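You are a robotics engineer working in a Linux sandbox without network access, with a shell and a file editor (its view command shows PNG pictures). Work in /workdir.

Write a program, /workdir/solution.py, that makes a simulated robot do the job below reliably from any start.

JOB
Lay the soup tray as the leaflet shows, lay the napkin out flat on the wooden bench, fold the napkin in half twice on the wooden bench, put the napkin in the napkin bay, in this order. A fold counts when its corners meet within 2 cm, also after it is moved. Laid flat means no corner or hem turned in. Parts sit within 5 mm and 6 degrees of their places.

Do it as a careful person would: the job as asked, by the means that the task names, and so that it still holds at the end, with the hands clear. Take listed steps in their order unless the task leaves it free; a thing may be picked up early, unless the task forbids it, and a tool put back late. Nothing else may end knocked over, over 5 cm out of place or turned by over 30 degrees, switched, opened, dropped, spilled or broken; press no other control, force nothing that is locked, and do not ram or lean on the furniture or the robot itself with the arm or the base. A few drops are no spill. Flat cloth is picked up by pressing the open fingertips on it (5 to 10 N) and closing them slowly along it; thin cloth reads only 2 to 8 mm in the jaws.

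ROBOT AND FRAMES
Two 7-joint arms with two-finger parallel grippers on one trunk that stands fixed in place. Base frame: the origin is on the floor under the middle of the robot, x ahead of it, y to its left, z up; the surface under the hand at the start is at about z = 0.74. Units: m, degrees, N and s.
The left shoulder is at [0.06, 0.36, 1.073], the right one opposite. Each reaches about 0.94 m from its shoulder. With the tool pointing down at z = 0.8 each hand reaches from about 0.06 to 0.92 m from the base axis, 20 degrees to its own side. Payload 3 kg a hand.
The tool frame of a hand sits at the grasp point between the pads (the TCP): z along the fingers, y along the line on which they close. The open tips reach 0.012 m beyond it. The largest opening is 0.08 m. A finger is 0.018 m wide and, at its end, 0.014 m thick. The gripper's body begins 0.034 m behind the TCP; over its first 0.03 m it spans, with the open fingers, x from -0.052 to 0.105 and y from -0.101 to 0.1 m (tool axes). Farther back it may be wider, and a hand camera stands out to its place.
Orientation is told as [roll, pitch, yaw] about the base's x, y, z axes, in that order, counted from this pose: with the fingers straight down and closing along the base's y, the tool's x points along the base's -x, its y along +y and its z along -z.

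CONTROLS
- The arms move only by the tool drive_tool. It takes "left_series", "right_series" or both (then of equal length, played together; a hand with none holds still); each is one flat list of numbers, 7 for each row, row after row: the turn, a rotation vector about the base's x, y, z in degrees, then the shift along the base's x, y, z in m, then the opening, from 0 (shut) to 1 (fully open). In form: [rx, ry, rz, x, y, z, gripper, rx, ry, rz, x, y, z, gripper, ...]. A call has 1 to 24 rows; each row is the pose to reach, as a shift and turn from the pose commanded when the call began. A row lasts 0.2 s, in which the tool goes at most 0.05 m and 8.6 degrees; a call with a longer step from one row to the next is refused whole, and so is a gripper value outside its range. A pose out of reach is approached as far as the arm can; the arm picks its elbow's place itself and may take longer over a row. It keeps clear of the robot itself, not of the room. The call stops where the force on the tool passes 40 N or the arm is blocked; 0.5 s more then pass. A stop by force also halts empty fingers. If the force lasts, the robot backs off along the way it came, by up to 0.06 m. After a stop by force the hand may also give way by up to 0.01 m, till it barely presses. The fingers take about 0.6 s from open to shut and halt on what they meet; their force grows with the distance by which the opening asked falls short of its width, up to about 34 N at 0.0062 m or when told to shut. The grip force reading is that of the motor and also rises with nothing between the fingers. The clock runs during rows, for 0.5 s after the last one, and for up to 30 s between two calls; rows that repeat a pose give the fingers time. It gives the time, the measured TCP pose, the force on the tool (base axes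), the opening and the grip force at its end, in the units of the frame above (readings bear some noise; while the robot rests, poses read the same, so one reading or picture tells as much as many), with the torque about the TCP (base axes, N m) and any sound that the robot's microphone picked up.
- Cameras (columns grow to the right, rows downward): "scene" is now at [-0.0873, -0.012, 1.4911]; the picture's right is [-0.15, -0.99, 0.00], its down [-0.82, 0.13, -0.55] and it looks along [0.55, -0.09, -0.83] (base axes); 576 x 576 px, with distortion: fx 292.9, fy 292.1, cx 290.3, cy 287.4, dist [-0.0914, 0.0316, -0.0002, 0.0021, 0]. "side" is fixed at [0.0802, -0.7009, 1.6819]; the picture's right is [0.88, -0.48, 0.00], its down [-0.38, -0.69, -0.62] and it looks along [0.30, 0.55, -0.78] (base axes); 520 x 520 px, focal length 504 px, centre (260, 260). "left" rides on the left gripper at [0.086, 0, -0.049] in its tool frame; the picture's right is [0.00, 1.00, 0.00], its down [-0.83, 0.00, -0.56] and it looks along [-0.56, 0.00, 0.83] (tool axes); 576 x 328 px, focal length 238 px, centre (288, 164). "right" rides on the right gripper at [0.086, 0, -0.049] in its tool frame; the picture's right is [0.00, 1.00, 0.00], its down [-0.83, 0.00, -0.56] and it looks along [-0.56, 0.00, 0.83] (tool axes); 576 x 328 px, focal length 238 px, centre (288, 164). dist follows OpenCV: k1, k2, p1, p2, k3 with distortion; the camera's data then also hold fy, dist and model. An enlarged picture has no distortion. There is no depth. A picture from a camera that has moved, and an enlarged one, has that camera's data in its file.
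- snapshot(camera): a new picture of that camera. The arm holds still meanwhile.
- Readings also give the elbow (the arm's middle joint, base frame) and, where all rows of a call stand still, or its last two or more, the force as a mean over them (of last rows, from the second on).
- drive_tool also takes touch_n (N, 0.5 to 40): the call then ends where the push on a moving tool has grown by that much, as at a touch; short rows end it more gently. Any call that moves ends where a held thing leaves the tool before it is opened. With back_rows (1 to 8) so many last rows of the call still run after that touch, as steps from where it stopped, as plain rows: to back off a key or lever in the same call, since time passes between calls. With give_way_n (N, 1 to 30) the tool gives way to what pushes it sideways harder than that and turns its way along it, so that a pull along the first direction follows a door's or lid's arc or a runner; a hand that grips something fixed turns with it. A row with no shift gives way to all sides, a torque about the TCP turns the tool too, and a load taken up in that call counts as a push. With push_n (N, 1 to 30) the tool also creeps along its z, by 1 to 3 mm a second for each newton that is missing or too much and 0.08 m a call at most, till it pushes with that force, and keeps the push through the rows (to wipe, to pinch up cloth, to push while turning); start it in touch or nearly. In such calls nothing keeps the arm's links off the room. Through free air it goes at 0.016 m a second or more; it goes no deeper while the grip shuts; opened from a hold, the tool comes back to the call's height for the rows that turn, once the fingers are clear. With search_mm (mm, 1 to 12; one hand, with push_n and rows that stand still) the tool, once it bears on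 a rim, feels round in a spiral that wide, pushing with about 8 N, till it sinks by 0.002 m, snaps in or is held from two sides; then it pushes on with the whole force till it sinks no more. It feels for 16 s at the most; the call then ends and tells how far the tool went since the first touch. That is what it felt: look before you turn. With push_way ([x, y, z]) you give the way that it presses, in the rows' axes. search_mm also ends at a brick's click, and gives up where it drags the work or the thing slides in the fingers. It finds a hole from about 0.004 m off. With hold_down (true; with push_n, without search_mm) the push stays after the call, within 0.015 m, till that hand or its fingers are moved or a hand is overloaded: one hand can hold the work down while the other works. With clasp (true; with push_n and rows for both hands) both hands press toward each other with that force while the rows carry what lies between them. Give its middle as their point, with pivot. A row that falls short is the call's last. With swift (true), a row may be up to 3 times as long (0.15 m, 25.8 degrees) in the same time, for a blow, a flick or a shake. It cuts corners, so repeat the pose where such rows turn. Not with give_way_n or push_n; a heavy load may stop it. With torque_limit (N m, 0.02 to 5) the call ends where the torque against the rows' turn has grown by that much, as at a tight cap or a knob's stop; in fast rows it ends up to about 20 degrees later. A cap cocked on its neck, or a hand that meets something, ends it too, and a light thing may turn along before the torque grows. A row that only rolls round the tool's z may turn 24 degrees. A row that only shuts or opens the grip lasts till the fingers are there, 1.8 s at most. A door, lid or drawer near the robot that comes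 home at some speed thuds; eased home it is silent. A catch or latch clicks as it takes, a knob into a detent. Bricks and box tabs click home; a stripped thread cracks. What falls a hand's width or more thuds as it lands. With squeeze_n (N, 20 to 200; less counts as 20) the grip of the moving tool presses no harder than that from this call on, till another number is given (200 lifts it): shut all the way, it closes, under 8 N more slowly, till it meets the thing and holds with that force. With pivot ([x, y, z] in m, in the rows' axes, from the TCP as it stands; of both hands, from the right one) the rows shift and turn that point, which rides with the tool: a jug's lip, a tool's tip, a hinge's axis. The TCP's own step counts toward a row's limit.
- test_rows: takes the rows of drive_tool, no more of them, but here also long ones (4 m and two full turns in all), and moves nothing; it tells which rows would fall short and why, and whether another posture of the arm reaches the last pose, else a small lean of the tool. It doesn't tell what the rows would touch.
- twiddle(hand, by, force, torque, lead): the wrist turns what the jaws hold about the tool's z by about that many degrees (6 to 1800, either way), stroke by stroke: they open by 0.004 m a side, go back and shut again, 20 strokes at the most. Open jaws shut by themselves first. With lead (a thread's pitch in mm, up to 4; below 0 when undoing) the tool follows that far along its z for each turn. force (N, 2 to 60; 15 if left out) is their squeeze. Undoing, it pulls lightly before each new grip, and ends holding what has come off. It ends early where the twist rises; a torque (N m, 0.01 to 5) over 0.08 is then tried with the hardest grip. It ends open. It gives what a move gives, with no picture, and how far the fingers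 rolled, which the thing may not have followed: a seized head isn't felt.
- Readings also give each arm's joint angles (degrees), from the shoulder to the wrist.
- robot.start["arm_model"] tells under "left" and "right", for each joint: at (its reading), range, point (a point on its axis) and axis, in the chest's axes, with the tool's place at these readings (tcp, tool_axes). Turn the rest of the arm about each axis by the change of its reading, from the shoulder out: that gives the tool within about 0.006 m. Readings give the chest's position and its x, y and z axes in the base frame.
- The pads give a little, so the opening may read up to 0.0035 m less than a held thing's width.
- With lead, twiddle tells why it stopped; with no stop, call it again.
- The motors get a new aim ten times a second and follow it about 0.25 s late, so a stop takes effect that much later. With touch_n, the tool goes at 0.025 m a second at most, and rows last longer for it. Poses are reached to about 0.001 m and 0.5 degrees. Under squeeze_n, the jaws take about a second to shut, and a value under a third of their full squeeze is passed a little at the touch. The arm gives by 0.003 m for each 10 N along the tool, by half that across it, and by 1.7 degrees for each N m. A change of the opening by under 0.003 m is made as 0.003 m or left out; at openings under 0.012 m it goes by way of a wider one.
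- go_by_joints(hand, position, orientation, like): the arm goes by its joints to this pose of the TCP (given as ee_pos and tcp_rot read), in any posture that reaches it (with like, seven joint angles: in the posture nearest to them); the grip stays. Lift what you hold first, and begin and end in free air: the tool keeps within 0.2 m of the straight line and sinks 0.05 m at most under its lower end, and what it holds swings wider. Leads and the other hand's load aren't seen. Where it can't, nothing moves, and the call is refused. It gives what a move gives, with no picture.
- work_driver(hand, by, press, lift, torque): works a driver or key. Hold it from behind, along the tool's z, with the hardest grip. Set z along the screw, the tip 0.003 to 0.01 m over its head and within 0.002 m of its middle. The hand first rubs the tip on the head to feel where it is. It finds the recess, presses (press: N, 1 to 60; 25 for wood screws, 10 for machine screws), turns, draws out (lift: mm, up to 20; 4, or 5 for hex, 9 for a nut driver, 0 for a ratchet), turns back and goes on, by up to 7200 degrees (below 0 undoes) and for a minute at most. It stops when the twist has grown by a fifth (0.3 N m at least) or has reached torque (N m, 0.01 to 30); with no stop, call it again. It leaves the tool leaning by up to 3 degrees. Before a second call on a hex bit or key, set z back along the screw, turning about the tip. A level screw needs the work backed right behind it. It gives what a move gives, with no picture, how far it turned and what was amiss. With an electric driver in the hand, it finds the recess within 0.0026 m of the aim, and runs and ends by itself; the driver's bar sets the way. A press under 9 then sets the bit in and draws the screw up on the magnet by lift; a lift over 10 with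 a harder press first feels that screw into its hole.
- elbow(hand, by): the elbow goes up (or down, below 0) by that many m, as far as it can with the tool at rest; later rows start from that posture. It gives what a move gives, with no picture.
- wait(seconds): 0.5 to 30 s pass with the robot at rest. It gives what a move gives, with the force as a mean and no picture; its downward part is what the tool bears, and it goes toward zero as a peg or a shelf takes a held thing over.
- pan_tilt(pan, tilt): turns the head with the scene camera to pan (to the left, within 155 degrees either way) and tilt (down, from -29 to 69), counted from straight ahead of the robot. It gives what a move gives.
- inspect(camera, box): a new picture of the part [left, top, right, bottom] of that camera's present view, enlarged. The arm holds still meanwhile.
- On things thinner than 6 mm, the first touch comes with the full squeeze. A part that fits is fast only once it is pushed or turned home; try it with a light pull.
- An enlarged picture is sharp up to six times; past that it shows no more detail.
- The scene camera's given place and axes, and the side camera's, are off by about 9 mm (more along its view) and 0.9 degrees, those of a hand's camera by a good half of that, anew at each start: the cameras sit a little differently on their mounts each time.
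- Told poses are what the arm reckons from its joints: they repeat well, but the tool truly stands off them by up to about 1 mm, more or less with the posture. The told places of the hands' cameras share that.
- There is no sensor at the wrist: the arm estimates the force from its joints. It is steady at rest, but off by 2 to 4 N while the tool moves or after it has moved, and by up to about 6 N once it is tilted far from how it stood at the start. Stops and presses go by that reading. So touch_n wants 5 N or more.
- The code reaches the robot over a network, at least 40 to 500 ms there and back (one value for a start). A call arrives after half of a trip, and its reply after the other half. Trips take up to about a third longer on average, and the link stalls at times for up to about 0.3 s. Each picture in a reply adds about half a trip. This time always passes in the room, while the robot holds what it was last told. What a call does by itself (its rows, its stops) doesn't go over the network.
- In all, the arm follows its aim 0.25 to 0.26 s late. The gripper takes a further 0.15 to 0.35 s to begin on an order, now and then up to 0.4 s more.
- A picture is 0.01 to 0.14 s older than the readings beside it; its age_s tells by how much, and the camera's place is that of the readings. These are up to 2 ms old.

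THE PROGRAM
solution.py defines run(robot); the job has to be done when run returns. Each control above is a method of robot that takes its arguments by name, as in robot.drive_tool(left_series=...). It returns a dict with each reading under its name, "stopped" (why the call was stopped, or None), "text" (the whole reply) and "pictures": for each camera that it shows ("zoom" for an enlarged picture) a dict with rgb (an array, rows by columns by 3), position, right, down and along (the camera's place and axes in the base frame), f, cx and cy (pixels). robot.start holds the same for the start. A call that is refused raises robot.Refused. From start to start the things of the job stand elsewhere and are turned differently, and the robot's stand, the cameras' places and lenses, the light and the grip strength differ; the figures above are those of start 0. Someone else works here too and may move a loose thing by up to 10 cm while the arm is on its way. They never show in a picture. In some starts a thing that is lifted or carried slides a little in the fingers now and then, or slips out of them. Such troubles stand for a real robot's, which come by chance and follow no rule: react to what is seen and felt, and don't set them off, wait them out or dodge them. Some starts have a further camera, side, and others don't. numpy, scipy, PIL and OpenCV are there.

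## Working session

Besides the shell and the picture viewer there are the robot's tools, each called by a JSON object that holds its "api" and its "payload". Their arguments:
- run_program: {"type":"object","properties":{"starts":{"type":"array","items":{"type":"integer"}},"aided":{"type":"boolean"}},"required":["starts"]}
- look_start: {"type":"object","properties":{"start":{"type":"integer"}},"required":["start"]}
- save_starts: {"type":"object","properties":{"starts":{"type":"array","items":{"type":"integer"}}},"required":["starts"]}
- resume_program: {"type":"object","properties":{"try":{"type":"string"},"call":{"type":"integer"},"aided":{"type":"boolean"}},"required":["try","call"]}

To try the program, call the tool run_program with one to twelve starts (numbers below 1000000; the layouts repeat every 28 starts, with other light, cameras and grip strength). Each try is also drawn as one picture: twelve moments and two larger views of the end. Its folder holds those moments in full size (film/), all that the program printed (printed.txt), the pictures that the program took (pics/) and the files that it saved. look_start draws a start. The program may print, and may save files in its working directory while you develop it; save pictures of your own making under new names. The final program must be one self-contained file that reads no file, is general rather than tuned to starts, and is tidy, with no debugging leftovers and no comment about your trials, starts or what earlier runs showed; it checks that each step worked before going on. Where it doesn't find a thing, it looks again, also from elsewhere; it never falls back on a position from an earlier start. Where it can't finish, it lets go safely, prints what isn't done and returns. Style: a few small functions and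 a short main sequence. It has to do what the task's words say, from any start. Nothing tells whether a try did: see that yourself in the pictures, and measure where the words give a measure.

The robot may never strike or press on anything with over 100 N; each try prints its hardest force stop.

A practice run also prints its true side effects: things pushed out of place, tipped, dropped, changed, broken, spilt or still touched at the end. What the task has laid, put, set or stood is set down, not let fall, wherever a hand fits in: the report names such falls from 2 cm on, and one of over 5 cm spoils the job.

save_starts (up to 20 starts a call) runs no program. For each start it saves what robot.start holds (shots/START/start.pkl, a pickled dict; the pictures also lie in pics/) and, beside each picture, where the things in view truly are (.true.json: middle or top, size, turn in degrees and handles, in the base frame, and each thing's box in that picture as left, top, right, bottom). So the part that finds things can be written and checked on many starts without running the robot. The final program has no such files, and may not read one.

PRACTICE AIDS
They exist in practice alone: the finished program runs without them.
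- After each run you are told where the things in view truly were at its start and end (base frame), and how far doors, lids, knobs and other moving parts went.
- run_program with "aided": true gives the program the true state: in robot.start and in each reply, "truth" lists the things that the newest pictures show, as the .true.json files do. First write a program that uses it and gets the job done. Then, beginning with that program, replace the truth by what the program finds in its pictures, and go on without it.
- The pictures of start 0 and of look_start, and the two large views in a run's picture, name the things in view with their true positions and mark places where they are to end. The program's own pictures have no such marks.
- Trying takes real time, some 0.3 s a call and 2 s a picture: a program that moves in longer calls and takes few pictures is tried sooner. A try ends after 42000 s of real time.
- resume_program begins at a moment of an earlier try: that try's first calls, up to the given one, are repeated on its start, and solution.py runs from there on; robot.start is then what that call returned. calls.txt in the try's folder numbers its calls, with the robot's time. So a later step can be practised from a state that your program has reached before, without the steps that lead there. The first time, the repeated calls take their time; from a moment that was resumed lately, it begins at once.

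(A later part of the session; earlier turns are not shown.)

```bash
cd /workdir && cat part/80_holding.py
```

```text
# ---------------------------------------------------------------- handling the napkin

# The fingers gather a pleat that is PLEAT wide, FOOT from the hem and INSET from the corner.
PLEAT, FOOT, INSET, PUSH = 0.036, 0.020, 0.011, 9
DROP = SIDE - PLEAT - FOOT
HANG = DROP + 0.035
STANDBY = (np.array([0.38, -0.18, 1.03]), tool(60))
KNOB = dict(back=0, apart=0, aim=0.004)  # DEV


def fingertips(xy, z, rotation, way=0, tilt=0):
    """The pose with the fingertips z above this place of the bench and the hand leant by tilt towards way."""
    rotation = turn(at(towards(way + 90), 0), tilt) @ rotation
    return at(xy, BENCH + z) - 0.012 * rotation[:, 2], rotation


class Hold:
    """Both hands at a hem, half a span from its middle. line runs from right to left hand, way out over the hem."""

    def __init__(self, middle, line, side, half):
        self.middle, self.line, self.side, self.half, self.way = np.asarray(middle), line, side, half, line + 90 * side
        self.ends = dict(zip(HANDS, middle + half * np.outer([1, -1], towards(line))))

    @classmethod
    def between(cls, a, b, inset=0.0):
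        """The hold on the hem from a to b that has the cloth on its left."""
        line = (heading(b - a) + 22) % 180 - 22
        return cls((a + b) / 2, line, -np.sign(towards(line) @ (b - a)), distance(a, b) / 2 - inset)

    def to(self, middle, line):
        return Hold(middle, line, self.side, self.half)

    def wider(self, by):
        return Hold(self.middle, self.line, self.side, self.half + by)

    def corners(self):
        return dict(zip(HANDS, self.middle + (self.half + INSET) * np.outer([1, -1], towards(self.line))))

    def poses(self, out=0.0, z=0.0, tilt=0, opening=0.0):
        """The inner fingers behind the pleat, or so far out from there. The hands lean apart for room and reach."""
        poses = {}
        for hand, outward in zip(HANDS, (self.line, self.line + 180)):
            xy = self.ends[hand] + (out + opening / 2 - PLEAT - FOOT) * towards(self.way)
            lean = max(15 * ramp(self.half, 0.11, 0.06), 20 * ramp(distance(xy, SHOULDER[hand]), 0.765, 0.83))
            pose = fingertips(xy - 0.009 * min(lean / 10, 1) * towards(outward), z + 0.009 * np.sin(np.radians(lean)),
                              tool(outward + 180, -lean), self.way, tilt)
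            poses[hand] = eased(hand, *pose) if z > 0.05 else pose
        return poses

    def __str__(self):  # DEV
        return _fmt((self.middle, float(self.line), int(self.side), self.half))  # DEV


def effort(relief, poses):
    """The cost of pressing in these poses: by room, by reach, and by how cramped it is near the left shoulder."""
    cost = 0
    for hand, (position, rotation) in poses.items():
        strained, near = strain(hand, position, rotation), min(distance(position - s * rotation[:, 2], SHOULDER["left"]) for s in (0, 0.207))
        cost += relief.crowding(hand_points(PLEAT) @ rotation.T + position) + 1.5 * strained ** 2 + 40 * max(strained - 0.9, 0)
        cost += 150 * max(0.445 - near, 0) if hand == "left" else 150 * max(0.34 - near, 0)
    return cost


def crossing(hold, out=0.0):
    """The cost of the right arm's coming near the left one, with the hands so far out from this hold."""
    x, y = hold.middle + (out - PLEAT - FOOT) * towards(hold.way)
    excess = [(y - 0.26 - 0.0042 * hold.line) / 0.025, (x - 0.56 - 0.006 * hold.line) / 0.03, (20 - hold.line) / 20, (hold.line - 120) / 20]
    return np.sum(np.maximum(excess, 0) ** 2)


def hold_effort(relief, hold):
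    return effort(relief, hold.poses(z=0.008, opening=PLEAT)) + crossing(hold)


def hang_effort(hold, out):
    """The cost of holding the napkin up so far out from this hold."""
    stretched = max(stretch(hand, *pose) for hand, pose in hold.poses(out, HANG).items())
    return 40 * max(stretched - 0.75, 0) + crossing(hold, out) / 2


def is_free(bench, relief, points, margin):
    """Whether all these places are on the bare bench."""
    on_bench = (points[:, 0] > bench.front + margin) & (points[:, 1] < bench.left - margin)
    return on_bench.all() and relief.grown[(-1, *cells(points))].max() < BENCH + 0.005


def survey(bench):
    """The places where the napkin can be spread: for each, {way: (cost, hold)} for the hems that face these ways."""
    relief, squares = bench.relief(), []
    points = box((-0.155, -0.155, 0), (0.155, 0.155, 0), 0.03)
    for x, y, slope in itertools.product(np.arange(0.18, 0.4, 0.025), np.arange(0.18, 0.46, 0.025), range(0, 90, 10)):
        middle = np.array([bench.front + x, bench.left - y])
        if is_free(bench, relief, on_tray([*middle, slope], points), 0.015):
            holds = {way: Hold.between(*(middle + SIDE / 2 ** 0.5 * towards(way + a) for a in (-45, 45)), INSET)
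                     for way in range(slope, 360, 90)}
            squares.append({way: (hold_effort(relief, hold), hold) for way, hold in holds.items()})
    require(squares, "there is no room on the bench for the napkin")
    return squares


def holding(arms):
    return [hand for hand in HANDS if 0.0006 < arms.width(hand) < 0.012 and arms.opening[hand] == 0]


def hover(bench, poses, opening):
    """Bring the hands to these poses from above, one after the other and each in its natural posture."""
    arms, middle = bench.arms, np.mean([position for position, _ in poses.values()], axis=0)
    for hand, (position, rotation) in poses.items():
        above = eased(hand, at(position + 0.05 * unit(position - middle), BENCH + 0.17), rotation)
        bench.travel(hand, *above, opening)
        arms.repose(hand, *above)
    lower = {hand: (at(position, max(position[2], BENCH + 0.06)), rotation) for hand, (position, rotation) in poses.items()}
    require(not arms.go(lower, poses, hold=1), "the hands cannot get to the napkin")


def press(arms, hands):
    """Let the fingertips sink from just above the cloth till they bear on it."""
    for rows, push in ((5, 7), (3, PUSH), (3, PUSH), (3, PUSH), (3, PUSH)):
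        before = [arms.pose(hand)[0][2] for hand in hands]
        require(not arms.go({hand: () for hand in hands}, rows=rows, push_n=push), "the fingers met something hard")
        if push == PUSH and all(z - arms.pose(hand)[0][2] < 0.0015 or arms.state[hand + "_contact_force"][2] > 7 for z, hand in zip(before, hands)):
            return


def work_fingers(arms, hands, opening, outward):
    """Open or close the fingers slowly while they press; with outward, only the finger on that side moves."""
    goal = {hand: (arms.pose(hand)[0] + at((opening - arms.opening[hand]) / 2 * outward, 0), None, opening) for hand in hands}
    arms.go(goal, rows=10, hold=2 * (opening > 0.012), push_n=PUSH)


def pinch(arms, hands, outward):
    """Press the open fingertips on the cloth, close them slowly along it and grip what they have gathered."""
    press(arms, hands)
    work_fingers(arms, hands, 0.008, outward)
    arms.go({hand: (arms.pose(hand)[0] + 0.001 * UP, None, 0.0) for hand in hands}, hold=2)
    if any(arms.state[hand + "_grip_force"] < 15 for hand in hands):
        arms.go({hand: (arms.pose(hand)[0] + 0.002 * UP,) for hand in hands}, hold=3)
    note_cloth(arms, "pinched")  # DEV
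    arms.misses = 0 if holding(arms) == list(hands) else arms.misses + 1
    if arms.misses and len(hands) == 2:
        press(arms, hands)
        work_fingers(arms, hands, PLEAT, outward)
    require(not arms.misses, "the fingers missed the napkin")


def withdraw(bench):
    """Set down any cloth that is still held, open the fingers, and take the hands up and the right one away."""
    arms, relief, held = bench.arms, bench.relief(), holding(bench.arms)
    if held:
        poses = {hand: arms.pose(hand) for hand in held}
        drop = -max(relief.rise(hand_points(PLEAT) @ r.T + p)[1] for p, r in poses.values()) - 0.006
        arms.go({hand: (position - max(drop, 0) * UP,) for hand, (position, _) in poses.items()}, step=0.03)
        arms.go({hand: (None, None, 0.03) for hand in held}, rows=3)
    low = {hand: arms.pose(hand) for hand in HANDS if arms.pose(hand)[0][2] < BENCH + 0.12}
    if low:
        arms.go(*({hand: (at(position, BENCH + heights[hand]) - 0.02 * rotation[:, 2],) for hand, (position, rotation) in low.items()}
                  for heights in ({"left": 0.08, "right": 0.08}, {"left": 0.17, "right": 0.11})), rows=2)
    if arms.pose("right")[0][1] > STANDBY[0][1] + 0.02:
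        bench.travel("right", *STANDBY)


def aim_at_corners(bench, hold):
    """The hold on the two corners that the hands' cameras show about at those of this one."""
    corners = [Sheet(bench.look(hand), xy, BENCH + 0.001).corner_near(xy, (hold.way, heading(xy - hold.middle)))
               for hand, xy in hold.corners().items()]
    note_corners(hold, corners)  # DEV
    require(all(corner is not None for corner in corners), "the napkin's corners are not where they should be")
    return Hold((corners[0] + corners[1]) / 2, heading(corners[0] - corners[1]), hold.side, distance(*corners) / 2 - INSET)


def take(arms, hold):
    """Pinch up a pleat behind the hem with both hands; after a miss, with more weight on one finger or the other."""
    tilt = (0, 0.7, -0.7)[arms.misses % 3]
    require(not arms.go(hold.poses(z=0.012, tilt=tilt, opening=PLEAT), hold=1), "the hands cannot get to the napkin")
    pinch(arms, HANDS, towards(hold.way))


def carry(arms, hold, end, out):
    """Turn the hem till the arms do not cross, lift the napkin till it hangs free, and bring it so far out from this end."""
    way = [hold.poses(z=0.04)]
    if hold.line < 45:
        pivot = hold.ends["right"] + 0.3 * (end.middle - hold.middle)
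        way += [hold.to(pivot + hold.half * towards(line), line).poses(z=0.08) for line in np.linspace(hold.line, 50, 4)[1:]]
        hold = hold.to(pivot + hold.half * towards(50), 50)
    start, goal = hold.middle - 0.06 * towards(hold.way), end.middle + out * towards(end.way)
    shares = np.linspace(0, 1, int(max(abs(end.line - hold.line) / 15, distance(start, goal) / 0.08)) + 2)
    way += [end.to(start + s * (goal - start), hold.line + s * (end.line - hold.line)).poses(z=HANG) for s in shares]
    stopped = arms.go(*way, step=0.04, hold=1) and arms.go(way[-1], step=0.04)
    note_cloth(arms, "hang")  # DEV
    if stopped or holding(arms) != list(HANDS):
        arms.go(way[-len(shares)], step=0.04)
        raise Unfinished("the napkin could not be carried")


def draw_taut(arms, end, out):
    """Move the hands apart till the hem between them is taut. Returns the hold with that span."""
    def span(poses):
        return distance(*(position for position, _ in poses))

    wide = end.wider(min(0.03, SIDE / 2 - INSET + 0.008 - end.half))
    arms.go(wide.poses(out, HANG), step=0.0015, touch_n=5)
    note("taut", end.half, (span(map(arms.pose, HANDS)) - span(end.poses(out, HANG).values())) / 2, arms.state["stopped"] is not None)  # DEV
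    return wide.wider((span(map(arms.pose, HANDS)) - span(wide.poses(out, HANG).values())) / 2 - 0.001)


def set_down(arms, end, back=0.0):
    """Set the held hem down with its foot outwards, and draw the pleat flat again with the outer fingers."""
    way = [(-0.008, 0.032, -20), (0, 0.022, -20), (0, 0.011, -20), (0, 0.007, 0)]
    if back:
        way = [(-0.008, 0.04, -25), (-0.008, 0.03, -25), (-0.008 - back, 0.012, -20), (-0.008 - back, 0.005, 0), (0, 0.005, 0)]
    stopped = arms.go(*(end.poses(*step) for step in way), step=0.02, hold=1)
    note_snap(arms, "low")  # DEV
    require(not stopped and holding(arms) == list(HANDS), "the napkin could not be set down")
    press(arms, HANDS)
    note_snap(arms, "down", end)  # DEV
    work_fingers(arms, HANDS, PLEAT + 0.002, towards(end.way))
    note_snap(arms, "opened", end)  # DEV
```

```bash
cd /workdir && cat part/82_spreading.py
```

```text
# ---------------------------------------------------------------- spreading the napkin

# A lay by two hands begins SWEEP behind its end, so that the lower hem is brushed along the bench.
SWEEP = DROP + 0.06


def sides_of(corners):
    return np.linalg.norm(np.roll(corners, -1, 0) - corners, axis=1)


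def is_flat(sheet):
    """Whether the whole napkin shows, with all four corners out."""
    if sheet.share < 0.9:
        return False
    corners = sheet.corners(90)
    gaps = np.linalg.norm(corners[:, None] - sheet.outline, axis=2).min(1)
    note("flat?", sheet.share, sides_of(corners), gaps, sheet.hems().mean())  # DEV
    return sheet.share > 0.94 and sides_of(corners).min() > 0.93 * SIDE and gaps.max() < 0.011 and sheet.hems().mean() > 0.8


def snug(sheet, hold):
    """The hold, moved across its line till each hand is at the edge of the cloth."""
    depths, inward = np.arange(-0.012, 0.03, 0.001), -towards(hold.way)
    left, right = (xy + depths[sheet.sample(sheet.mask, xy + depths[:, None] * inward).argmax()] * inward for xy in hold.ends.values())
    return Hold((left + right) / 2, hold.line + (heading(left - right) - hold.line + 180) % 360 - 180, hold.side, distance(left, right) / 2)


def choose_hold(bench, sheet, failed, last):
    """The best hold on one hem: wide, at corners, and rather not on the hem that was held last.

    Returns it and the ways, counted from its line, that the corners in it face; or None.
    """
    relief, points, count = bench.relief(), sheet.outline.copy(), len(sheet.outline)
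    is_tip = np.zeros(count, bool)
    for k, point in sheet.tips().items():
        points[np.arange(k - 2, k + 3) % count], is_tip[np.arange(k - 2, k + 3) % count] = point, True
    first, steps = (index.ravel() for index in np.mgrid[0:count, 36:min(count // 2, 82) + 1])
    final = (first + steps) % count
    a, b = points[first], points[final]
    chords, along = np.linalg.norm(b - a, axis=1), unit(b - a)
    inward = along[:, ::-1] * [-1, 1]
    sums = np.cumsum(np.tile(np.maximum(sheet.hems(), 0.65 * sheet.grain()), 2))
    score = ramp((sums[first + steps - 5] - sums[first + 5]) / (steps - 10), 0.35, 0.9)
    score *= (0.004 * steps < 1.04 * chords) & (chords < 1.03 * SIDE)
    for end, index, way in ((a, first, 1), (b, final, -1)):
        score *= (unit(points[(index + 6 * way) % count] - end) * way * along).sum(1) > 0.93
        for depth in (0.012, PLEAT + FOOT + 0.008):
            score *= sheet.sample(sheet.mask, end + 0.008 * way * along + depth * inward) > 0
    score *= chords + 0.07 * is_tip[first] * (is_tip[final] | (along @ towards(68) > 0)) + 0.07 * is_tip[final]
    if last is not None:
        score *= np.where(inward @ towards(last.way) < -0.8, 0.55, 1)
    for hold in failed:
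        score *= (np.linalg.norm((a + b) / 2 - hold.middle, axis=1) > 0.025) | (abs(chords / 2 - INSET - hold.half) > 0.02)
    best, seen = (0.035, None), set()
    for k in np.argsort(-score)[:np.count_nonzero(score)]:
        if score[k] > best[0] and (key := (first[k] // 3, final[k] // 3)) not in seen:
            seen.add(key)
            hold = Hold.between(a[k], b[k], INSET)
            if is_free(bench, relief, np.array([a[k], b[k]]), 0.005) and (value := score[k] * (1 - hold_effort(relief, hold) / 16)) > best[0]:
                best = value, (snug(sheet, hold), [90 + 90 * side * hold.side for side, index in ((-1, first[k]), (1, final[k])) if is_tip[index]])
    note("choice", best[0], best[1] and (str(best[1][0]), best[1][1], hold_effort(relief, best[1][0])), is_tip.sum() // 5)  # DEV
    return best[1]


def plan_lay(relief, squares, hold, corners):
    """Where this hold is to end, so that the hem wanted next is within reach: that at a held corner, if only one is held."""
    options, wide = [], hold.half > 0.12
    places = [(np.cos(np.radians(corners[0])), 0), (0, 5), (-1, 8)] if len(corners) == 1 else [(0, 0), (-1, 3)]
    for hems in squares:
        for way, (cost, hem) in hems.items():
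            beside = min(hems[round(hem.line + a) % 360][0] for a in corners or (0, 180))
            later = 0.3 * min(hems[(way + 180) % 360][0], 12) + 0.1 * min(beside, 12) if wide else 0.6 * min(beside, 16)
            for shift, extra in places[:1 if wide else 3] if hem.side == hold.side and cost < 25 else ():
                end = hold.to(hem.middle + shift * (hem.half - hold.half) * towards(hem.line), hem.line)
                options.append((hold_effort(relief, end) + hang_effort(end, -SWEEP) + later + extra, end))
    require(options, "there is no room on the bench for the napkin")
    note("ends", [(str(e), c) for c, e in [min(options, key=lambda option: option[0])]])  # DEV
    return min(options, key=lambda option: option[0])[1]


def lay_by_two(bench, hold, end):
    """Lift the napkin by its hem and draw it out on the bench."""
    arms = bench.arms
    hover(bench, hold.poses(z=0.045, opening=PLEAT), PLEAT)
    take(arms, hold)
    carry(arms, hold, end, -SWEEP)
    end = draw_taut(arms, end, -SWEEP)
    slope = [(0.015 - SWEEP, DROP - 0.005)] + [(-0.015 - 1.05 * (z - 0.02), z) for z in np.linspace(DROP - 0.02, 0.05, 4)]
    require(not arms.go(*(end.poses(*step) for step in slope), step=0.035), "the napkin could not be drawn out")
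    next_variant(end)  # DEV
    set_down(arms, end, KNOB["back"])
    if KNOB["apart"]:
        apart = {hand: (arms.pose(hand)[0] + at(side * KNOB["apart"] * towards(end.line), 0),) for hand, side in zip(HANDS, (1, -1))}
        arms.go(apart, rows=5, push_n=PUSH)
        note_snap(arms, "apart", end)  # DEV


def plan_kite(bench):
    """The place and the way to which one hand best draws the napkin, so that both can then take a hem beside its head."""
    def cost(kite):
        head, way = kite
        right, left = head - 0.28 * towards(way + np.array([20, -20])).T
        hems = [Hold.between(right, head, 0.03), Hold.between(head, left, 0.03)]
        return sum(min(hold_effort(relief, hem), 20) for hem in hems) + effort(relief, {"left": fingertips(head, 0.01, tool(way - 90))})

    relief, shape = bench.relief(), np.array([(0.03, 0), (-0.25, 0.11), (-0.25, -0.11), (-0.33, -0.08), (-0.39, 0)])
    kites = [(np.array([x, bench.left - y]), way) for x in np.arange(0.5, 0.8, 0.03) for y in np.arange(0.05, 0.3, 0.03) for way in range(30, 90, 10)]
    kites = [(head, way) for head, way in kites if is_free(bench, relief, on_tray([*head, way], shape), 0.01)]
    require(kites, "there is no room on the bench for the napkin")
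    note("kite", min(kites, key=cost), min(map(cost, kites)))  # DEV
    return min(kites, key=cost)


def choose_pinch(bench, sheet, shunned):
    """The left hand's pose for a pinch at a corner of the cloth, or else at its edge; rather not at the shunned places."""
    def cost(option):
        xy, extra, pose = option
        return effort(relief, {"left": pose}) + extra - 10 * distance(xy, sheet.middle) + 3 * sum(distance(xy, p) < 0.04 for p in shunned)

    relief, tips, options = bench.relief(), sheet.tips(), []
    for k in [*tips, *range(0, len(sheet.outline), 6)]:
        xy = sheet.outline[k] + 0.028 * sheet.inward[k]
        if sheet.sample(sheet.mask, xy + 0.012 * towards(np.arange(0, 360, 60)).T).all() and xy[0] > bench.front + 0.03 and xy[1] < bench.left - 0.03:
            z, bearing = 0.016 + 0.008 * bench.is_on_tray(xy), heading(xy - SHOULDER["left"][:2])
            options += [(xy, 4 * (k not in tips) + abs(lean) / 20, fingertips(xy, z, tool(bearing + yaw, lean)))
                        for yaw, lean in ((0, 0), (-60, 0), (-120, 0), (60, 0), (0, -12), (0, -20), (-170, 20), (-170, 30))]
    require(options, "the napkin lies where it cannot be picked up")
    note("by one", min(map(cost, options)), min(options, key=cost)[:2])  # DEV
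    return min(options, key=cost)[2]


def lay_by_one(bench, pose, head, way):
    """Lift the napkin with the left hand and draw it out along way, up to the place for its head."""
    arms, length = bench.arms, 0.39
    hover(bench, {"left": pose}, 0.04)
    pinch(arms, ["left"], np.zeros(2))
    middle = head - length / 2 * towards(way)
    lift = [(pose[0] + 0.1 * UP, pose[1]), (at(pose[0][:2] + 0.3 * (middle - pose[0][:2]), BENCH + length + 0.05), pose[1])]
    slope = [fingertips(head - z * towards(way), z, tool(way - 90)) for z in (length + 0.02, 0.3, 0.2, 0.1, 0.008)]
    stopped = arms.go(*({"left": eased("left", *step)} for step in lift + slope[:1]), step=0.04, hold=2)
    require(not stopped and not arms.go(*({"left": eased("left", *step)} for step in slope[1:]), step=0.04), "the napkin could not be carried")
    press(arms, ["left"])
    work_fingers(arms, ["left"], 0.04, np.zeros(2))


def spread(bench, squares, near):
    """Lay the napkin out again and again, each time by a longer stretch of hem, till it lies flat."""
    (head, way), holds, shunned, last, most, stalled = plan_kite(bench), [], [], None, 0, 0
    for _ in range(40):
        sheet = look_at_napkin(bench, near)
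        if is_flat(sheet):
            if enough_lays():  # DEV
                return sheet
        require(_D["sim"] < _D.get("limit", 1e9), "out of practice time")  # DEV
        most, stalled = (sheet.share, 0) if sheet.share > most + 0.05 else (most, stalled + (not holds))
        choice = choose_hold(bench, sheet, holds[:-2], last) if stalled < (9 if sheet.share > 0.8 else 4) else None
        try:
            if choice:
                holds.append(choice[0])
                end = plan_lay(bench.relief(), squares, *choice)
                lay_by_two(bench, choice[0], end)
                holds, shunned, last, near = [], [], end, end.middle - SIDE / 2 * towards(end.way)
            else:
                pose = choose_pinch(bench, sheet, shunned)
                shunned.append(pose[0])
                lay_by_one(bench, pose, head, way)
                holds, shunned, last, near, most = [], [head], None, head - 0.16 * towards(way), 0
        except Unfinished as trouble:
            note("TROUBLE", trouble)  # DEV
            near = sheet.middle
        withdraw(bench)
    raise Unfinished("the napkin could not be laid flat")
```

```bash
cd /workdir && cat part/85_folding.py part/70_napkin.py
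```

```text
# ---------------------------------------------------------------- folding the napkin

# A folded napkin is taken by its faces where it juts out over the bench's left edge, ASIDE from its corners.
JUT, ASIDE = 0.024, 0.055


def plan_fold(relief, squares, corners):
    """The hem by which the flat napkin is best taken, and where it is to end on the opposite one."""
    ends = [(cost + hang_effort(end, -0.12) + abs(end.line - 90) / 6 + 20 * abs(end.poses()["left"][0][0] - 0.52), end)
            for hems in squares for cost, end in hems.values() if cost < 25]
    holds = [Hold.between(corners[k - 1], corners[k], INSET) for k in range(4)]
    options = [(hold_effort(relief, hold), hold) for hold in holds]
    return min(((a + b, hold, end) for a, hold in options for b, end in ends if end.side == hold.side), key=lambda option: option[0])[1:]


def fold_once(bench, squares, sheet):
    """Lift the flat napkin by two corners, lay half of it down, and bring them back onto the other two.

    Returns the strip and the way that its open edge faces.
    """
    arms, reach = bench.arms, PLEAT + FOOT
    hold, end = plan_fold(bench.relief(), squares, sheet.corners(90))
    note("fold 1", str(hold), hold_effort(bench.relief(), hold), str(end), hold_effort(bench.relief(), end))  # DEV
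    hover(bench, hold.poses(z=0.045, opening=PLEAT), PLEAT)
    hold = aim_at_corners(bench, hold)
    end = hold.to(end.middle, end.line)
    take(arms, hold)
    carry(arms, hold, end, reach + 0.07)
    end = draw_taut(arms, end, reach + 0.07)
    arms.go(end.poses(reach + 0.01, SIDE - reach - 0.017), end.poses(reach - 0.175, SIDE - reach - 0.162), step=0.03)
    arms.go(end.poses(reach - 0.15, 0.11), end.poses(-0.04, 0.06), step=0.03, hold=2)
    note_cloth(arms, "half")  # DEV
    lower = aim_at_corners(bench, end)
    end = end.to(lower.middle + KNOB["aim"] * towards(lower.way), lower.line)
    set_down(arms, end)
    withdraw(bench)
    strip = look_at_napkin(bench, end.middle - SIDE / 4 * towards(end.way), 0.33)
    corners = strip.corners(end.way + 90)
    note("strip", sides_of(corners), (corners[:2] - lower.middle) @ towards(lower.way), strip.share)  # DEV
    note_fold(1)  # DEV
    require(np.all(abs(sides_of(corners) - [SIDE, SIDE / 2, SIDE, SIDE / 2]) < 0.017), "the first fold is not even")
    return strip, end.way


def slide(bench, start, end, spin):
    """Press the open left fingertips on the napkin and draw it along, turning it by spin."""
    arms = bench.arms
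    hover(bench, {"left": fingertips(start, 0.014, tool(-spin / 2))}, 0.05)
    press(arms, ["left"])
    z = arms.pose("left")[0][2]
    arms.go({"left": (at(end, z), tool(spin / 2))}, rows=int(max(distance(start, end) / 0.012, abs(spin) / 4)) + 1, hold=2, push_n=7)
    withdraw(bench)


def bring_to_edge(bench, sheet, way):
    """Slide the napkin till its side that faces way juts out. Returns its corners, those of that side first and as if level."""
    corners = sheet.corners(way + 90)
    lengths = sides_of(corners)[[3, 1], None]
    for _ in range(6):
        along = unit((corners[:2] - corners[:1:-1]).sum(0))
        corners[:2] = corners[:1:-1] + lengths * along
        front, spin = corners[:2].mean(0), (270 - heading(along)) % 360 - 180
        note("edge", front[1] - bench.left, spin, corners)  # DEV
        if abs(front[1] - bench.left - JUT) < 0.005 and abs(spin) < 7:
            return corners
        start = front - 0.07 * along
        end = np.array([np.clip(start[0], 0.5, 0.6), bench.left + JUT - 0.07])
        slide(bench, start, end, spin)
        corners = look_at_napkin(bench, end + [0, 0.07 - lengths.mean() / 2], 0.2 + lengths.mean() / 2.3).corners(180)
    raise Unfinished("the napkin could not be brought to the bench's edge")


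def take_by_faces(bench, corners, side):
    """Grip the drooping side from below and above, near its far (side 1) or near corner. Returns where the fingertips are."""
    arms, along = bench.arms, unit((corners[:2] - corners[:1:-1]).sum(0))
    way, xy = heading(along), corners[int(side < 0)] + side * ASIDE * unit(corners[1] - corners[0])
    xy += along * (bench.left + 0.004 - xy[1]) / along[1]

    def jaws(out, z, opening):
        return {"left": (*fingertips(xy + (out - opening / 4) * along, z + 0.433 * opening, tool(way - 90), way, 60), opening)}

    bench.travel("left", *jaws(0.08, 0.07, 0.07)["left"])
    require(not arms.go(jaws(0.06, -0.034, 0.07), jaws(0, -0.034, 0.07), step=0.03, hold=1), "the hand cannot get to the bench's edge")
    arms.go(jaws(0, -0.002, 0.04), jaws(0, 0, 0.008), rows=4)
    arms.shut(["left"])
    note_snap(arms, "face", None, ["left"])  # DEV
    require(holding(arms) == ["left"], "the fingers missed the napkin")
    return xy


def let_slip(bench, pose):
    """Open the fingers wide under the napkin's edge and draw them away along their length."""
    bench.arms.go({"left": (*pose, 0.046)}, rows=4, hold=2)
    note_cloth(bench.arms, "open")  # DEV
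    bench.arms.go({"left": (pose[0] - 0.03 * pose[1][:, 2], pose[1])}, step=0.012, hold=1)
    withdraw(bench)


def fold_again(bench, strip, side):
    """Take the strip's left end by its faces and roll it over onto its right end."""
    arms, corners = bench.arms, bring_to_edge(bench, strip, 90)
    start, back = take_by_faces(bench, corners, side), unit((corners[:1:-1] - corners[:2]).sum(0))
    way, end = heading(back), 2 * (corners.mean(0) - start) @ back - 0.002
    arc = [fingertips(start + run * back, z, tool(way + 90), way, tilt) for run, z, tilt in (
        (0.01, 0.02, -56), (0.04, 0.05, -25), (0.09, 0.07, 10), (0.14, 0.07, 35), (0.2, 0.055, 40), (end, 0.035, 40))]
    note("arc", bench.relief().crowding(hand_points(0.046) @ arc[-1][1].T + arc[-1][0]))  # DEV
    stopped = arms.go(*({"left": pose} for pose in arc), step=0.02, hold=1)
    note_snap(arms, "turned", None, ["left"])  # DEV
    require(not stopped and holding(arms) == ["left"], "the napkin could not be turned over")
    let_slip(bench, arc[-1])
    quarter = look_at_napkin(bench, corners.mean(0) + SIDE / 4 * back, 0.26)
    note("quarter", sides_of(quarter.corners(90)), quarter.share)  # DEV
    note_fold(2)  # DEV
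    require(np.all(abs(sides_of(quarter.corners(90)) - SIDE / 2) < 0.017), "the second fold is not even")
    return quarter


def plan_bay(bench, hang, aside):
    """The poses that lay the napkin into the bay; it hangs so far below the fingers, so far to one side."""
    def poses(way, yaw, tilt):
        end = on_tray(bench.tray, BAY) + (hang - SIDE / 4 - 0.012) * towards(way) + aside * towards(yaw)
        steps = [(-hang + 0.005, 0.27), (-hang + 0.005, hang + 0.02), (-hang + 0.012, hang - 0.005), (-hang / 2 + 0.01, hang / 2 + 0.012),
                 (0, 0.025 + max(tilt, 0) / 2000)]
        return [fingertips(end + run * towards(way), z + FLOOR - BENCH, tool(yaw), way, tilt) for run, z in steps]

    def cost(option):
        way = poses(*option)
        strained = max(strain("left", *pose) for pose in way[1:])
        crowding = max(relief.crowding(hand_points(0.046) @ rotation.T + position) for position, rotation in way[2:])
        return crowding + 1.5 * strained ** 2 + 40 * max(strained - 0.9, 0) + (40 - option[2]) / 8

    relief = bench.relief()
    options = [(way, way + a, tilt) for way in bench.tray[2] + np.arange(0, 360, 90) for a in (-90, 90) for tilt in (40, 33, 26, 18, 10, 0, -12)]
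    note("bay", min(options, key=cost), min(map(cost, options)))  # DEV
    return poses(*min(options, key=cost))


def put_in_bay(bench, quarter, side):
    """Take the folded napkin by its faces next to its corners, and lay it into the bay."""
    arms, corners = bench.arms, bring_to_edge(bench, quarter, 90 - 90 * side)
    start = take_by_faces(bench, corners, side)
    way = heading((corners[:2] - corners[:1:-1]).sum(0))
    poses = plan_bay(bench, (start - corners[2:].mean(0)) @ towards(way), (start - corners.mean(0)) @ towards(way - 90))
    lift = [fingertips(start - back * towards(way), z, tool(way - 90), way, tilt) for back, z, tilt in ((0.005, 0.03, 50), (0.08, 0.12, 15), (0.12, 0.27, 0))]
    arms.go(*({"left": pose} for pose in lift), step=0.025)
    bench.travel("left", *eased("left", *poses[0]))
    stopped = arms.go({"left": poses[1]}, step=0.035, hold=3) or arms.go(*({"left": pose} for pose in poses[2:]), step=0.015, hold=1)
    note_snap(arms, "in bay", None, ["left"])  # DEV
    require(not stopped and holding(arms) == ["left"], "the napkin could not be carried")
    let_slip(bench, poses[-1])
    sheet = look_at_napkin(bench, on_tray(bench.tray, BAY), 0.26)
    note("laid", sides_of(sheet.corners(bench.tray[2])), abs(in_tray(bench.tray, sheet.outline) - BAY).max(0))  # DEV
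    note_fold(3)  # DEV
    require(abs(in_tray(bench.tray, sheet.outline) - BAY).max() < 0.103, "the napkin is not in its bay")


def serve_napkin(bench):
    """Spread, fold and put away the napkin; whatever does not come out well is begun anew."""
    squares, near = survey(bench), (0.8, bench.left - 0.2)
    for _ in range(6):
        sheet = spread(bench, squares, near)
        note_fold(0)  # DEV
        try:
            strip, way = fold_once(bench, squares, sheet)
            side = np.sign(towards(way)[0])
            bench.rest("right")
            return put_in_bay(bench, fold_again(bench, strip, side), side)
        except Unfinished as trouble:
            note("TROUBLE", trouble)  # DEV
            withdraw(bench)
            near = sheet.middle
    raise Unfinished("the napkin could not be folded evenly")


# ---------------------------------------------------------------- seeing the napkin

SIDE, PIXEL = 0.30, 0.001


class Sheet:
    """The napkin as seen from straight above. Its outline runs anticlockwise, in steps of 4 mm."""

    def __init__(self, view, middle, z):
        self.view, self.corner = view, np.asarray(middle[:2]) - 0.4
        tint, free = (ground(view, image, z, self.corner, (800, 800), PIXEL) for image in (view.tint, view.free))
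        self.white = ramp(tint[..., 0], 0.8, 0.2).astype(np.float32)
        red = cv2.morphologyEx(np.uint8((tint[..., 0] > 0.4) & (tint[..., 1] < 0.05)) & free, cv2.MORPH_OPEN, np.ones((3, 3)))
        cloth = (tint[..., 0] - 2 * tint[..., 1] > 0.36) & cv2.dilate(red, disc(0.014)) & free
        cloth = cv2.morphologyEx(cloth, cv2.MORPH_CLOSE, disc(0.014))
        rim = max(cv2.findContours(cloth, cv2.RETR_EXTERNAL, cv2.CHAIN_APPROX_NONE)[0], key=cv2.contourArea, default=np.zeros((1, 1, 2), int))
        self.mask = cv2.fillPoly(np.zeros_like(cloth), [rim], 1)
        self.share = self.mask.sum() * (PIXEL / SIDE) ** 2
        self.whole = not (cv2.dilate(self.mask, disc(0.008)) > free).any()
        rim = gaussian_filter1d(self.corner + PIXEL * rim[:, 0, ::-1], 2.5, axis=0, mode="wrap")
        run = np.r_[0, np.cumsum(np.linalg.norm(np.diff(rim, axis=0), axis=1))]
        self.outline = np.array([np.interp(np.arange(0, run[-1] + 1e-6, 0.004), run, rim[:, k]) for k in (0, 1)]).T
        self.inward = unit(np.roll(self.outline, -2, 0) - np.roll(self.outline, 2, 0))[:, ::-1] * [-1, 1]
        self.middle = (self.outline.min(0) + self.outline.max(0)) / 2

    def sample(self, image, xy):
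        return map_coordinates(image, np.moveaxis((xy - self.corner) / PIXEL, -1, 0), order=1)

    def hems(self):
        """How much each place of the outline is a hem: red at first, with a white line running along behind."""
        depths = np.arange(0.008, 0.043, 0.002)
        inward = unit(gaussian_filter1d(self.inward, 2, axis=0, mode="wrap"))
        across = self.sample(self.white * self.mask, self.outline[:, None] + depths[:, None] * inward[:, None])
        across = uniform_filter1d(across, 10, axis=0, mode="wrap")
        return ramp(across[:, depths > 0.024].max(1) - across[:, depths < 0.021].max(1), 0.2, 0.5)

    def grain(self):
        """How much each place of the outline runs along the lines of the pattern."""
        dx, dy = np.gradient(cv2.GaussianBlur(self.white, (0, 0), 2)) * cv2.erode(self.mask, disc(0.012))
        size, bearing = np.hypot(dx, dy), 4 * np.arctan2(dy, dx)
        total, cos, sin = (self.sample(cv2.GaussianBlur(size * part, (0, 0), 12), self.outline + 0.02 * self.inward)
                           for part in (1, np.cos(bearing), np.sin(bearing)))
        bearing = 4 * np.arctan2(*gaussian_filter1d(self.inward, 3, axis=0, mode="wrap").T[::-1])
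        return ramp((cos * np.cos(bearing) + sin * np.sin(bearing)) / (total + 1e-6), 0.1, 0.5)

    def tips(self):
        """The square corners of the outline that look like the napkin's own: {place in the outline: point}."""
        outline, depths, tips = self.outline, np.arange(0.006, 0.058, 0.002), {}
        lines = [np.exp(-((depths - margin) / 0.005) ** 2) for margin in np.arange(0.024, 0.043, 0.003)]
        jut = ((np.roll(outline, 8, 0) / 2 + np.roll(outline, -8, 0) / 2 - outline) * self.inward).sum(1)
        for k in np.flatnonzero((jut > 0.012) & (jut == maximum_filter1d(jut, 11, mode="wrap"))):
            ahead, behind = (outline[(k + way * np.array([3, 7, 12])) % len(outline)] for way in (1, -1))
            a, b = unit(ahead[2] - ahead[0]), unit(behind[2] - behind[0])
            if 55 < angle(a, b) < 125:
                point = ahead[1] + a * np.linalg.solve(np.c_[a, -b], behind[1] - ahead[1])[0]
                white = self.sample(self.white * self.mask, point + depths[:, None, None] * a + depths[:, None] * b)
                if max(np.corrcoef(white.ravel(), np.maximum.outer(p, q).ravel())[0, 1] for p in lines for q in lines) > 0.62:
                    tips[k] = point
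        return tips

    def corner_near(self, xy, ways):
        """The corner about here between the edges that face these two ways, or None."""
        axes = towards(np.array(ways)).T
        near = (self.outline - xy) @ axes.T
        near = near[abs(near).max(1) < 0.08]
        tip = near[near.sum(1).argmax()] if len(near) else np.zeros(2)
        edges = [near[(abs(near[:, 1 - k] - tip[1 - k] + 0.024) < 0.016) & (near[:, k] > tip[k] - 0.018), k] for k in (0, 1)]
        return xy + [np.median(edge) for edge in edges] @ axes if min(map(len, edges)) > 3 and abs(tip).max() < 0.05 else None

    def corners(self, line):
        """The corners of the quadrangle that fits the outline, anticlockwise; the first side runs about along line."""
        slope = -cv2.minAreaRect(np.float32(self.outline * [1000, -1000]))[2]
        slope += 90 * round((line - slope) / 90)
        lines = []
        for a in slope + np.arange(0, 360, 90):
            along, depth = (self.outline @ np.array([towards(a), towards(a + 90)]).T).T
            along, depth = ramp(along, along.min(), along.max()), ramp(depth, depth.min(), depth.max())
            side = self.outline[(abs(along - 0.5) < 0.36) & (depth < 0.4)]
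            dx, dy, x, y = cv2.fitLine(np.float32(side * 1000), cv2.DIST_HUBER, 2, 0.01, 0.01)[:, 0]
            lines.append(np.cross([x / 1000, y / 1000, 1], [dx, dy, 0]))
        crossings = np.cross(np.roll(lines, 1, axis=0), lines)
        return crossings[:, :2] / crossings[:, 2:]


def look_at_napkin(bench, xy, span=0.42):
    """The napkin as the left camera shows it from above, sought from this place on."""
    for place in (xy, (0.75, bench.left - 0.2), (0.45, bench.left - 0.22), bench.tray, (0.8, bench.left - 0.25)):
        for _ in range(3):
            slant = np.clip((place[0] - 0.55) * 120, 0, 30)
            view = bench.view("left", np.add(place[:2], (0.1 * span, 0)), span, 0, slant)
            sheet = Sheet(view.without(bench.pieces), place, FLOOR if bench.is_on_tray(place) else BENCH + 0.001)
            note_sheet(sheet)  # DEV
            if sheet.share < 0.06:
                break
            if sheet.whole and distance(sheet.middle, place) < 0.12:
                return sheet
            place, span = sheet.middle, span + 0.03
        else:
            return sheet
    raise Unfinished("the napkin was not found")
```

```bash
cd /workdir && cat dev/hooks.py; NOREQ=1 timeout 500 python dev/mock.py 060_start3 dev/cloth_run.py | tail -15
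```

```text
# ---- dev hooks
import time as _time, pickle as _pickle, os as _os
np.set_printoptions(suppress=True, precision=4, linewidth=200)
_KIND={'straw bowl stand':'stand','clay soup bowl':'bowl','soup bowl lid':'lid','sauce dish':'dish','cork coaster':'coaster','red clay tumbler':'tumbler','salt shaker':'shaker'}
_D={'log':None,'truth':[],'n':0,'t0':_time.time(),'sim':0,'calls':0}
def _fmt(x):
    if isinstance(x,(float,np.floating)): return '%.4g'%x
    if isinstance(x,(tuple,list)): return '('+' '.join(_fmt(y) for y in x)+')'
    if isinstance(x,np.ndarray): return '['+' '.join(_fmt(y) for y in np.round(x.astype(float),4).ravel())+']'
    return str(x)
def note(*a):
    line=' '.join(_fmt(x) for x in a)
    if _os.environ.get('OFFLINE'):
        if _os.environ['OFFLINE']=='1': print(line)
        return
    if _D['log'] is None: _D['log']=open('log.txt','a')
    _D['log'].write(line+'\n'); _D['log'].flush()
def note_move(arms,path,origin,options):
    s=arms.state; _D['sim']=s['time_s']
    note('  go t=%.1f r=%d'%(s['time_s'],_time.time()-_D['t0']),s['stopped'] or '',options or '',*[(h[0],np.array(s[h+'_ee_pos']),np.array(s[h+'_tcp_rot']),'err',round(1000*np.linalg.norm(s[h+'_ee_pos']-origin[h][0]),1),np.array(s[h+'_contact_force']),s[h+'_gripper_width'],s[h+'_grip_force']) for h in path])
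def note_view(arms,hand,reply,view):
    _D['n']+=1; _D['truth']=reply.get('truth') or []
    note('  view',_D['n'],hand,np.array(arms.state[hand+'_joint angles']))
    pic=dict(view.picture); pic['rgb']=cv2.imencode('.png',pic['rgb'])[1]
    pic.update(tcp=arms.pose(hand),width=arms.width(hand),mount=arms.mount[hand],wood=arms.wood[hand],truth=_D['truth'],hand=hand)
    _pickle.dump(pic,open('view%03d.pkl'%_D['n'],'wb'))
def _true(piece):
    T=[t for t in _D['truth'] if _KIND.get(t['name'])==piece.kind]
    if not T: return ''
    t=min(T,key=lambda t:distance(t['centre'],piece.middle))
    return 'true err %s tilt %s'%(_fmt(((piece.middle-t['centre'])*1000).round(1)),t['tilt'])
def note_piece(tag,piece,before=None):
    note(' ',tag,piece.kind,piece.middle,'tilt %.1f m %.2f c %.2f'%(piece.tilt(),piece.match,getattr(piece,'colour',-1)),'' if before is None else ('moved',((piece.middle-before.middle)*1000).round(1)),_true(piece))
def note_tray(tag,tray,quality,mount=None):
    T=[t for t in _D['truth'] if t['name']=='soup tray']
    note(' ',tag,tray,'q %.2f'%quality,'' if mount is None else np.r_[np.degrees(mount[:3]),mount[3:]*1000].round(2),T and (T[0]['centre'],T[0]['yaw']))
def note_leaflet(L):
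    T=[t for t in _D['truth'] if 'leaflet' in t['name']]
    note('  leaflet',L,T and L-np.r_[T[0]['centre'][:2]-.0965*towards(T[0]['yaw']+90),T[0]['yaw']+90])
def note_held(arms,held,seen):
    s=seen.within(*arms.pose('right')); T=[t for t in _D['truth'] if _KIND.get(t['name'])==held.kind]
    p,R=arms.pose('right')
    tr=T and ((min((np.array(t['centre']) for t in T),key=lambda c:distance(c,seen.middle))-p)@R-held.middle)*1000
    note('  held',held.kind,'seen-model',((s.middle-held.middle)*1000).round(1),'turn %.1f m %.2f'%(angle(s.axis,held.axis),seen.match),'true-model',tr if len(T)==0 else tr.round(1))
def _nap():
    T=[t for t in _D['truth'] if t['name']=='napkin']
    if not T: return 'napkin unseen'
    K=np.array(T[0]['own_corners']); _D['K']=K
    d=[int(round(1000*np.linalg.norm(K[i]-K[j]))) for i,j in ((0,1),(1,2),(2,3),(3,0),(0,2),(1,3))]
    return 'NAP open %.2f top %.3f d %s K %s'%(T[0]['lies_open'],T[0]['top_z'],d,(K*1000).round().astype(int).tolist())
def note_sheet(sheet):
    note(' sheet v%d share %.3f whole %d'%(_D['n'],sheet.share,sheet.whole),sheet.middle,_nap())
def note_cloth(arms,tag):
    if not _D.get('watch'): return note(' ',tag,[arms.width(h) for h in HANDS])
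    r=arms.robot.snapshot(camera='scene'); _D['truth']=r.get('truth') or []
    note(' ',tag,[arms.width(h) for h in HANDS],_nap())
def _snap(arms,tag,cams):
    _D['k']=_D.get('k',0)+1
    for c in cams:
        r=arms.robot.snapshot(camera=c); cv2.imwrite('s%03d_%s_%s.jpg'%(_D['k'],tag.replace(' ','_'),c[0]),r['pictures'][c]['rgb'][...,::-1])
def _off(hold):
    K=_D['K']; out=[]
    for h,c in hold.corners().items():
        k=K[np.argsort(np.linalg.norm(K[:,:2]-c,axis=1))[:2]]
        out.append([(int(1000*(q[:2]-c)@towards(hold.way)),int(1000*(q[:2]-c)@towards(hold.line)),int(1000*(q[2]-BENCH))) for q in k if distance(q,c)<0.1])
    return out
def note_snap(arms,tag,end=None,cams=HANDS):
    if _D.get('watch') and tag in _D.get('snaps',()): _snap(arms,tag,cams)
    if tag in ('low','down') and tag not in _D.get('snaps',()): return
    note_cloth(arms,tag)
    if end is not None and 'K' in _D and _D.get('watch'): note('  OFF',_off(end))
def note_corners(hold,corners):
    _nap(); K=_D.get('K')
    note('  corners',*[None if c is None else ('moved',((c-e)*1000).round(0),'err',None if K is None else ((c-K[np.linalg.norm(K[:,:2]-c,axis=1).argmin(),:2])*1000).round(0)) for c,e in zip(corners,hold.corners().values())])
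def note_fold(n):
    note('STAGE',n,'t=%d'%_D['sim'],_nap())
def next_variant(end):
    if end.half>0.115: _D['v']=_D.get('v',0)+1
    KNOB.update(back=(0,0.02)[_D.get('v',0)%2],apart=(0,0.006)[_D.get('v',0)//2%2])
    note('variant',KNOB['back'],KNOB['apart'],end.half)
def enough_lays():
    _D['flats']=_D.get('flats',0)+1; note('FLAT',_D['flats'])
    return _D['flats']>=_D.get('want',1) or _D['sim']>_D.get('limit',1e9)-130
UNFINISHED the napkin could not be laid flat
ok 542 calls 21 s; views left 1
```

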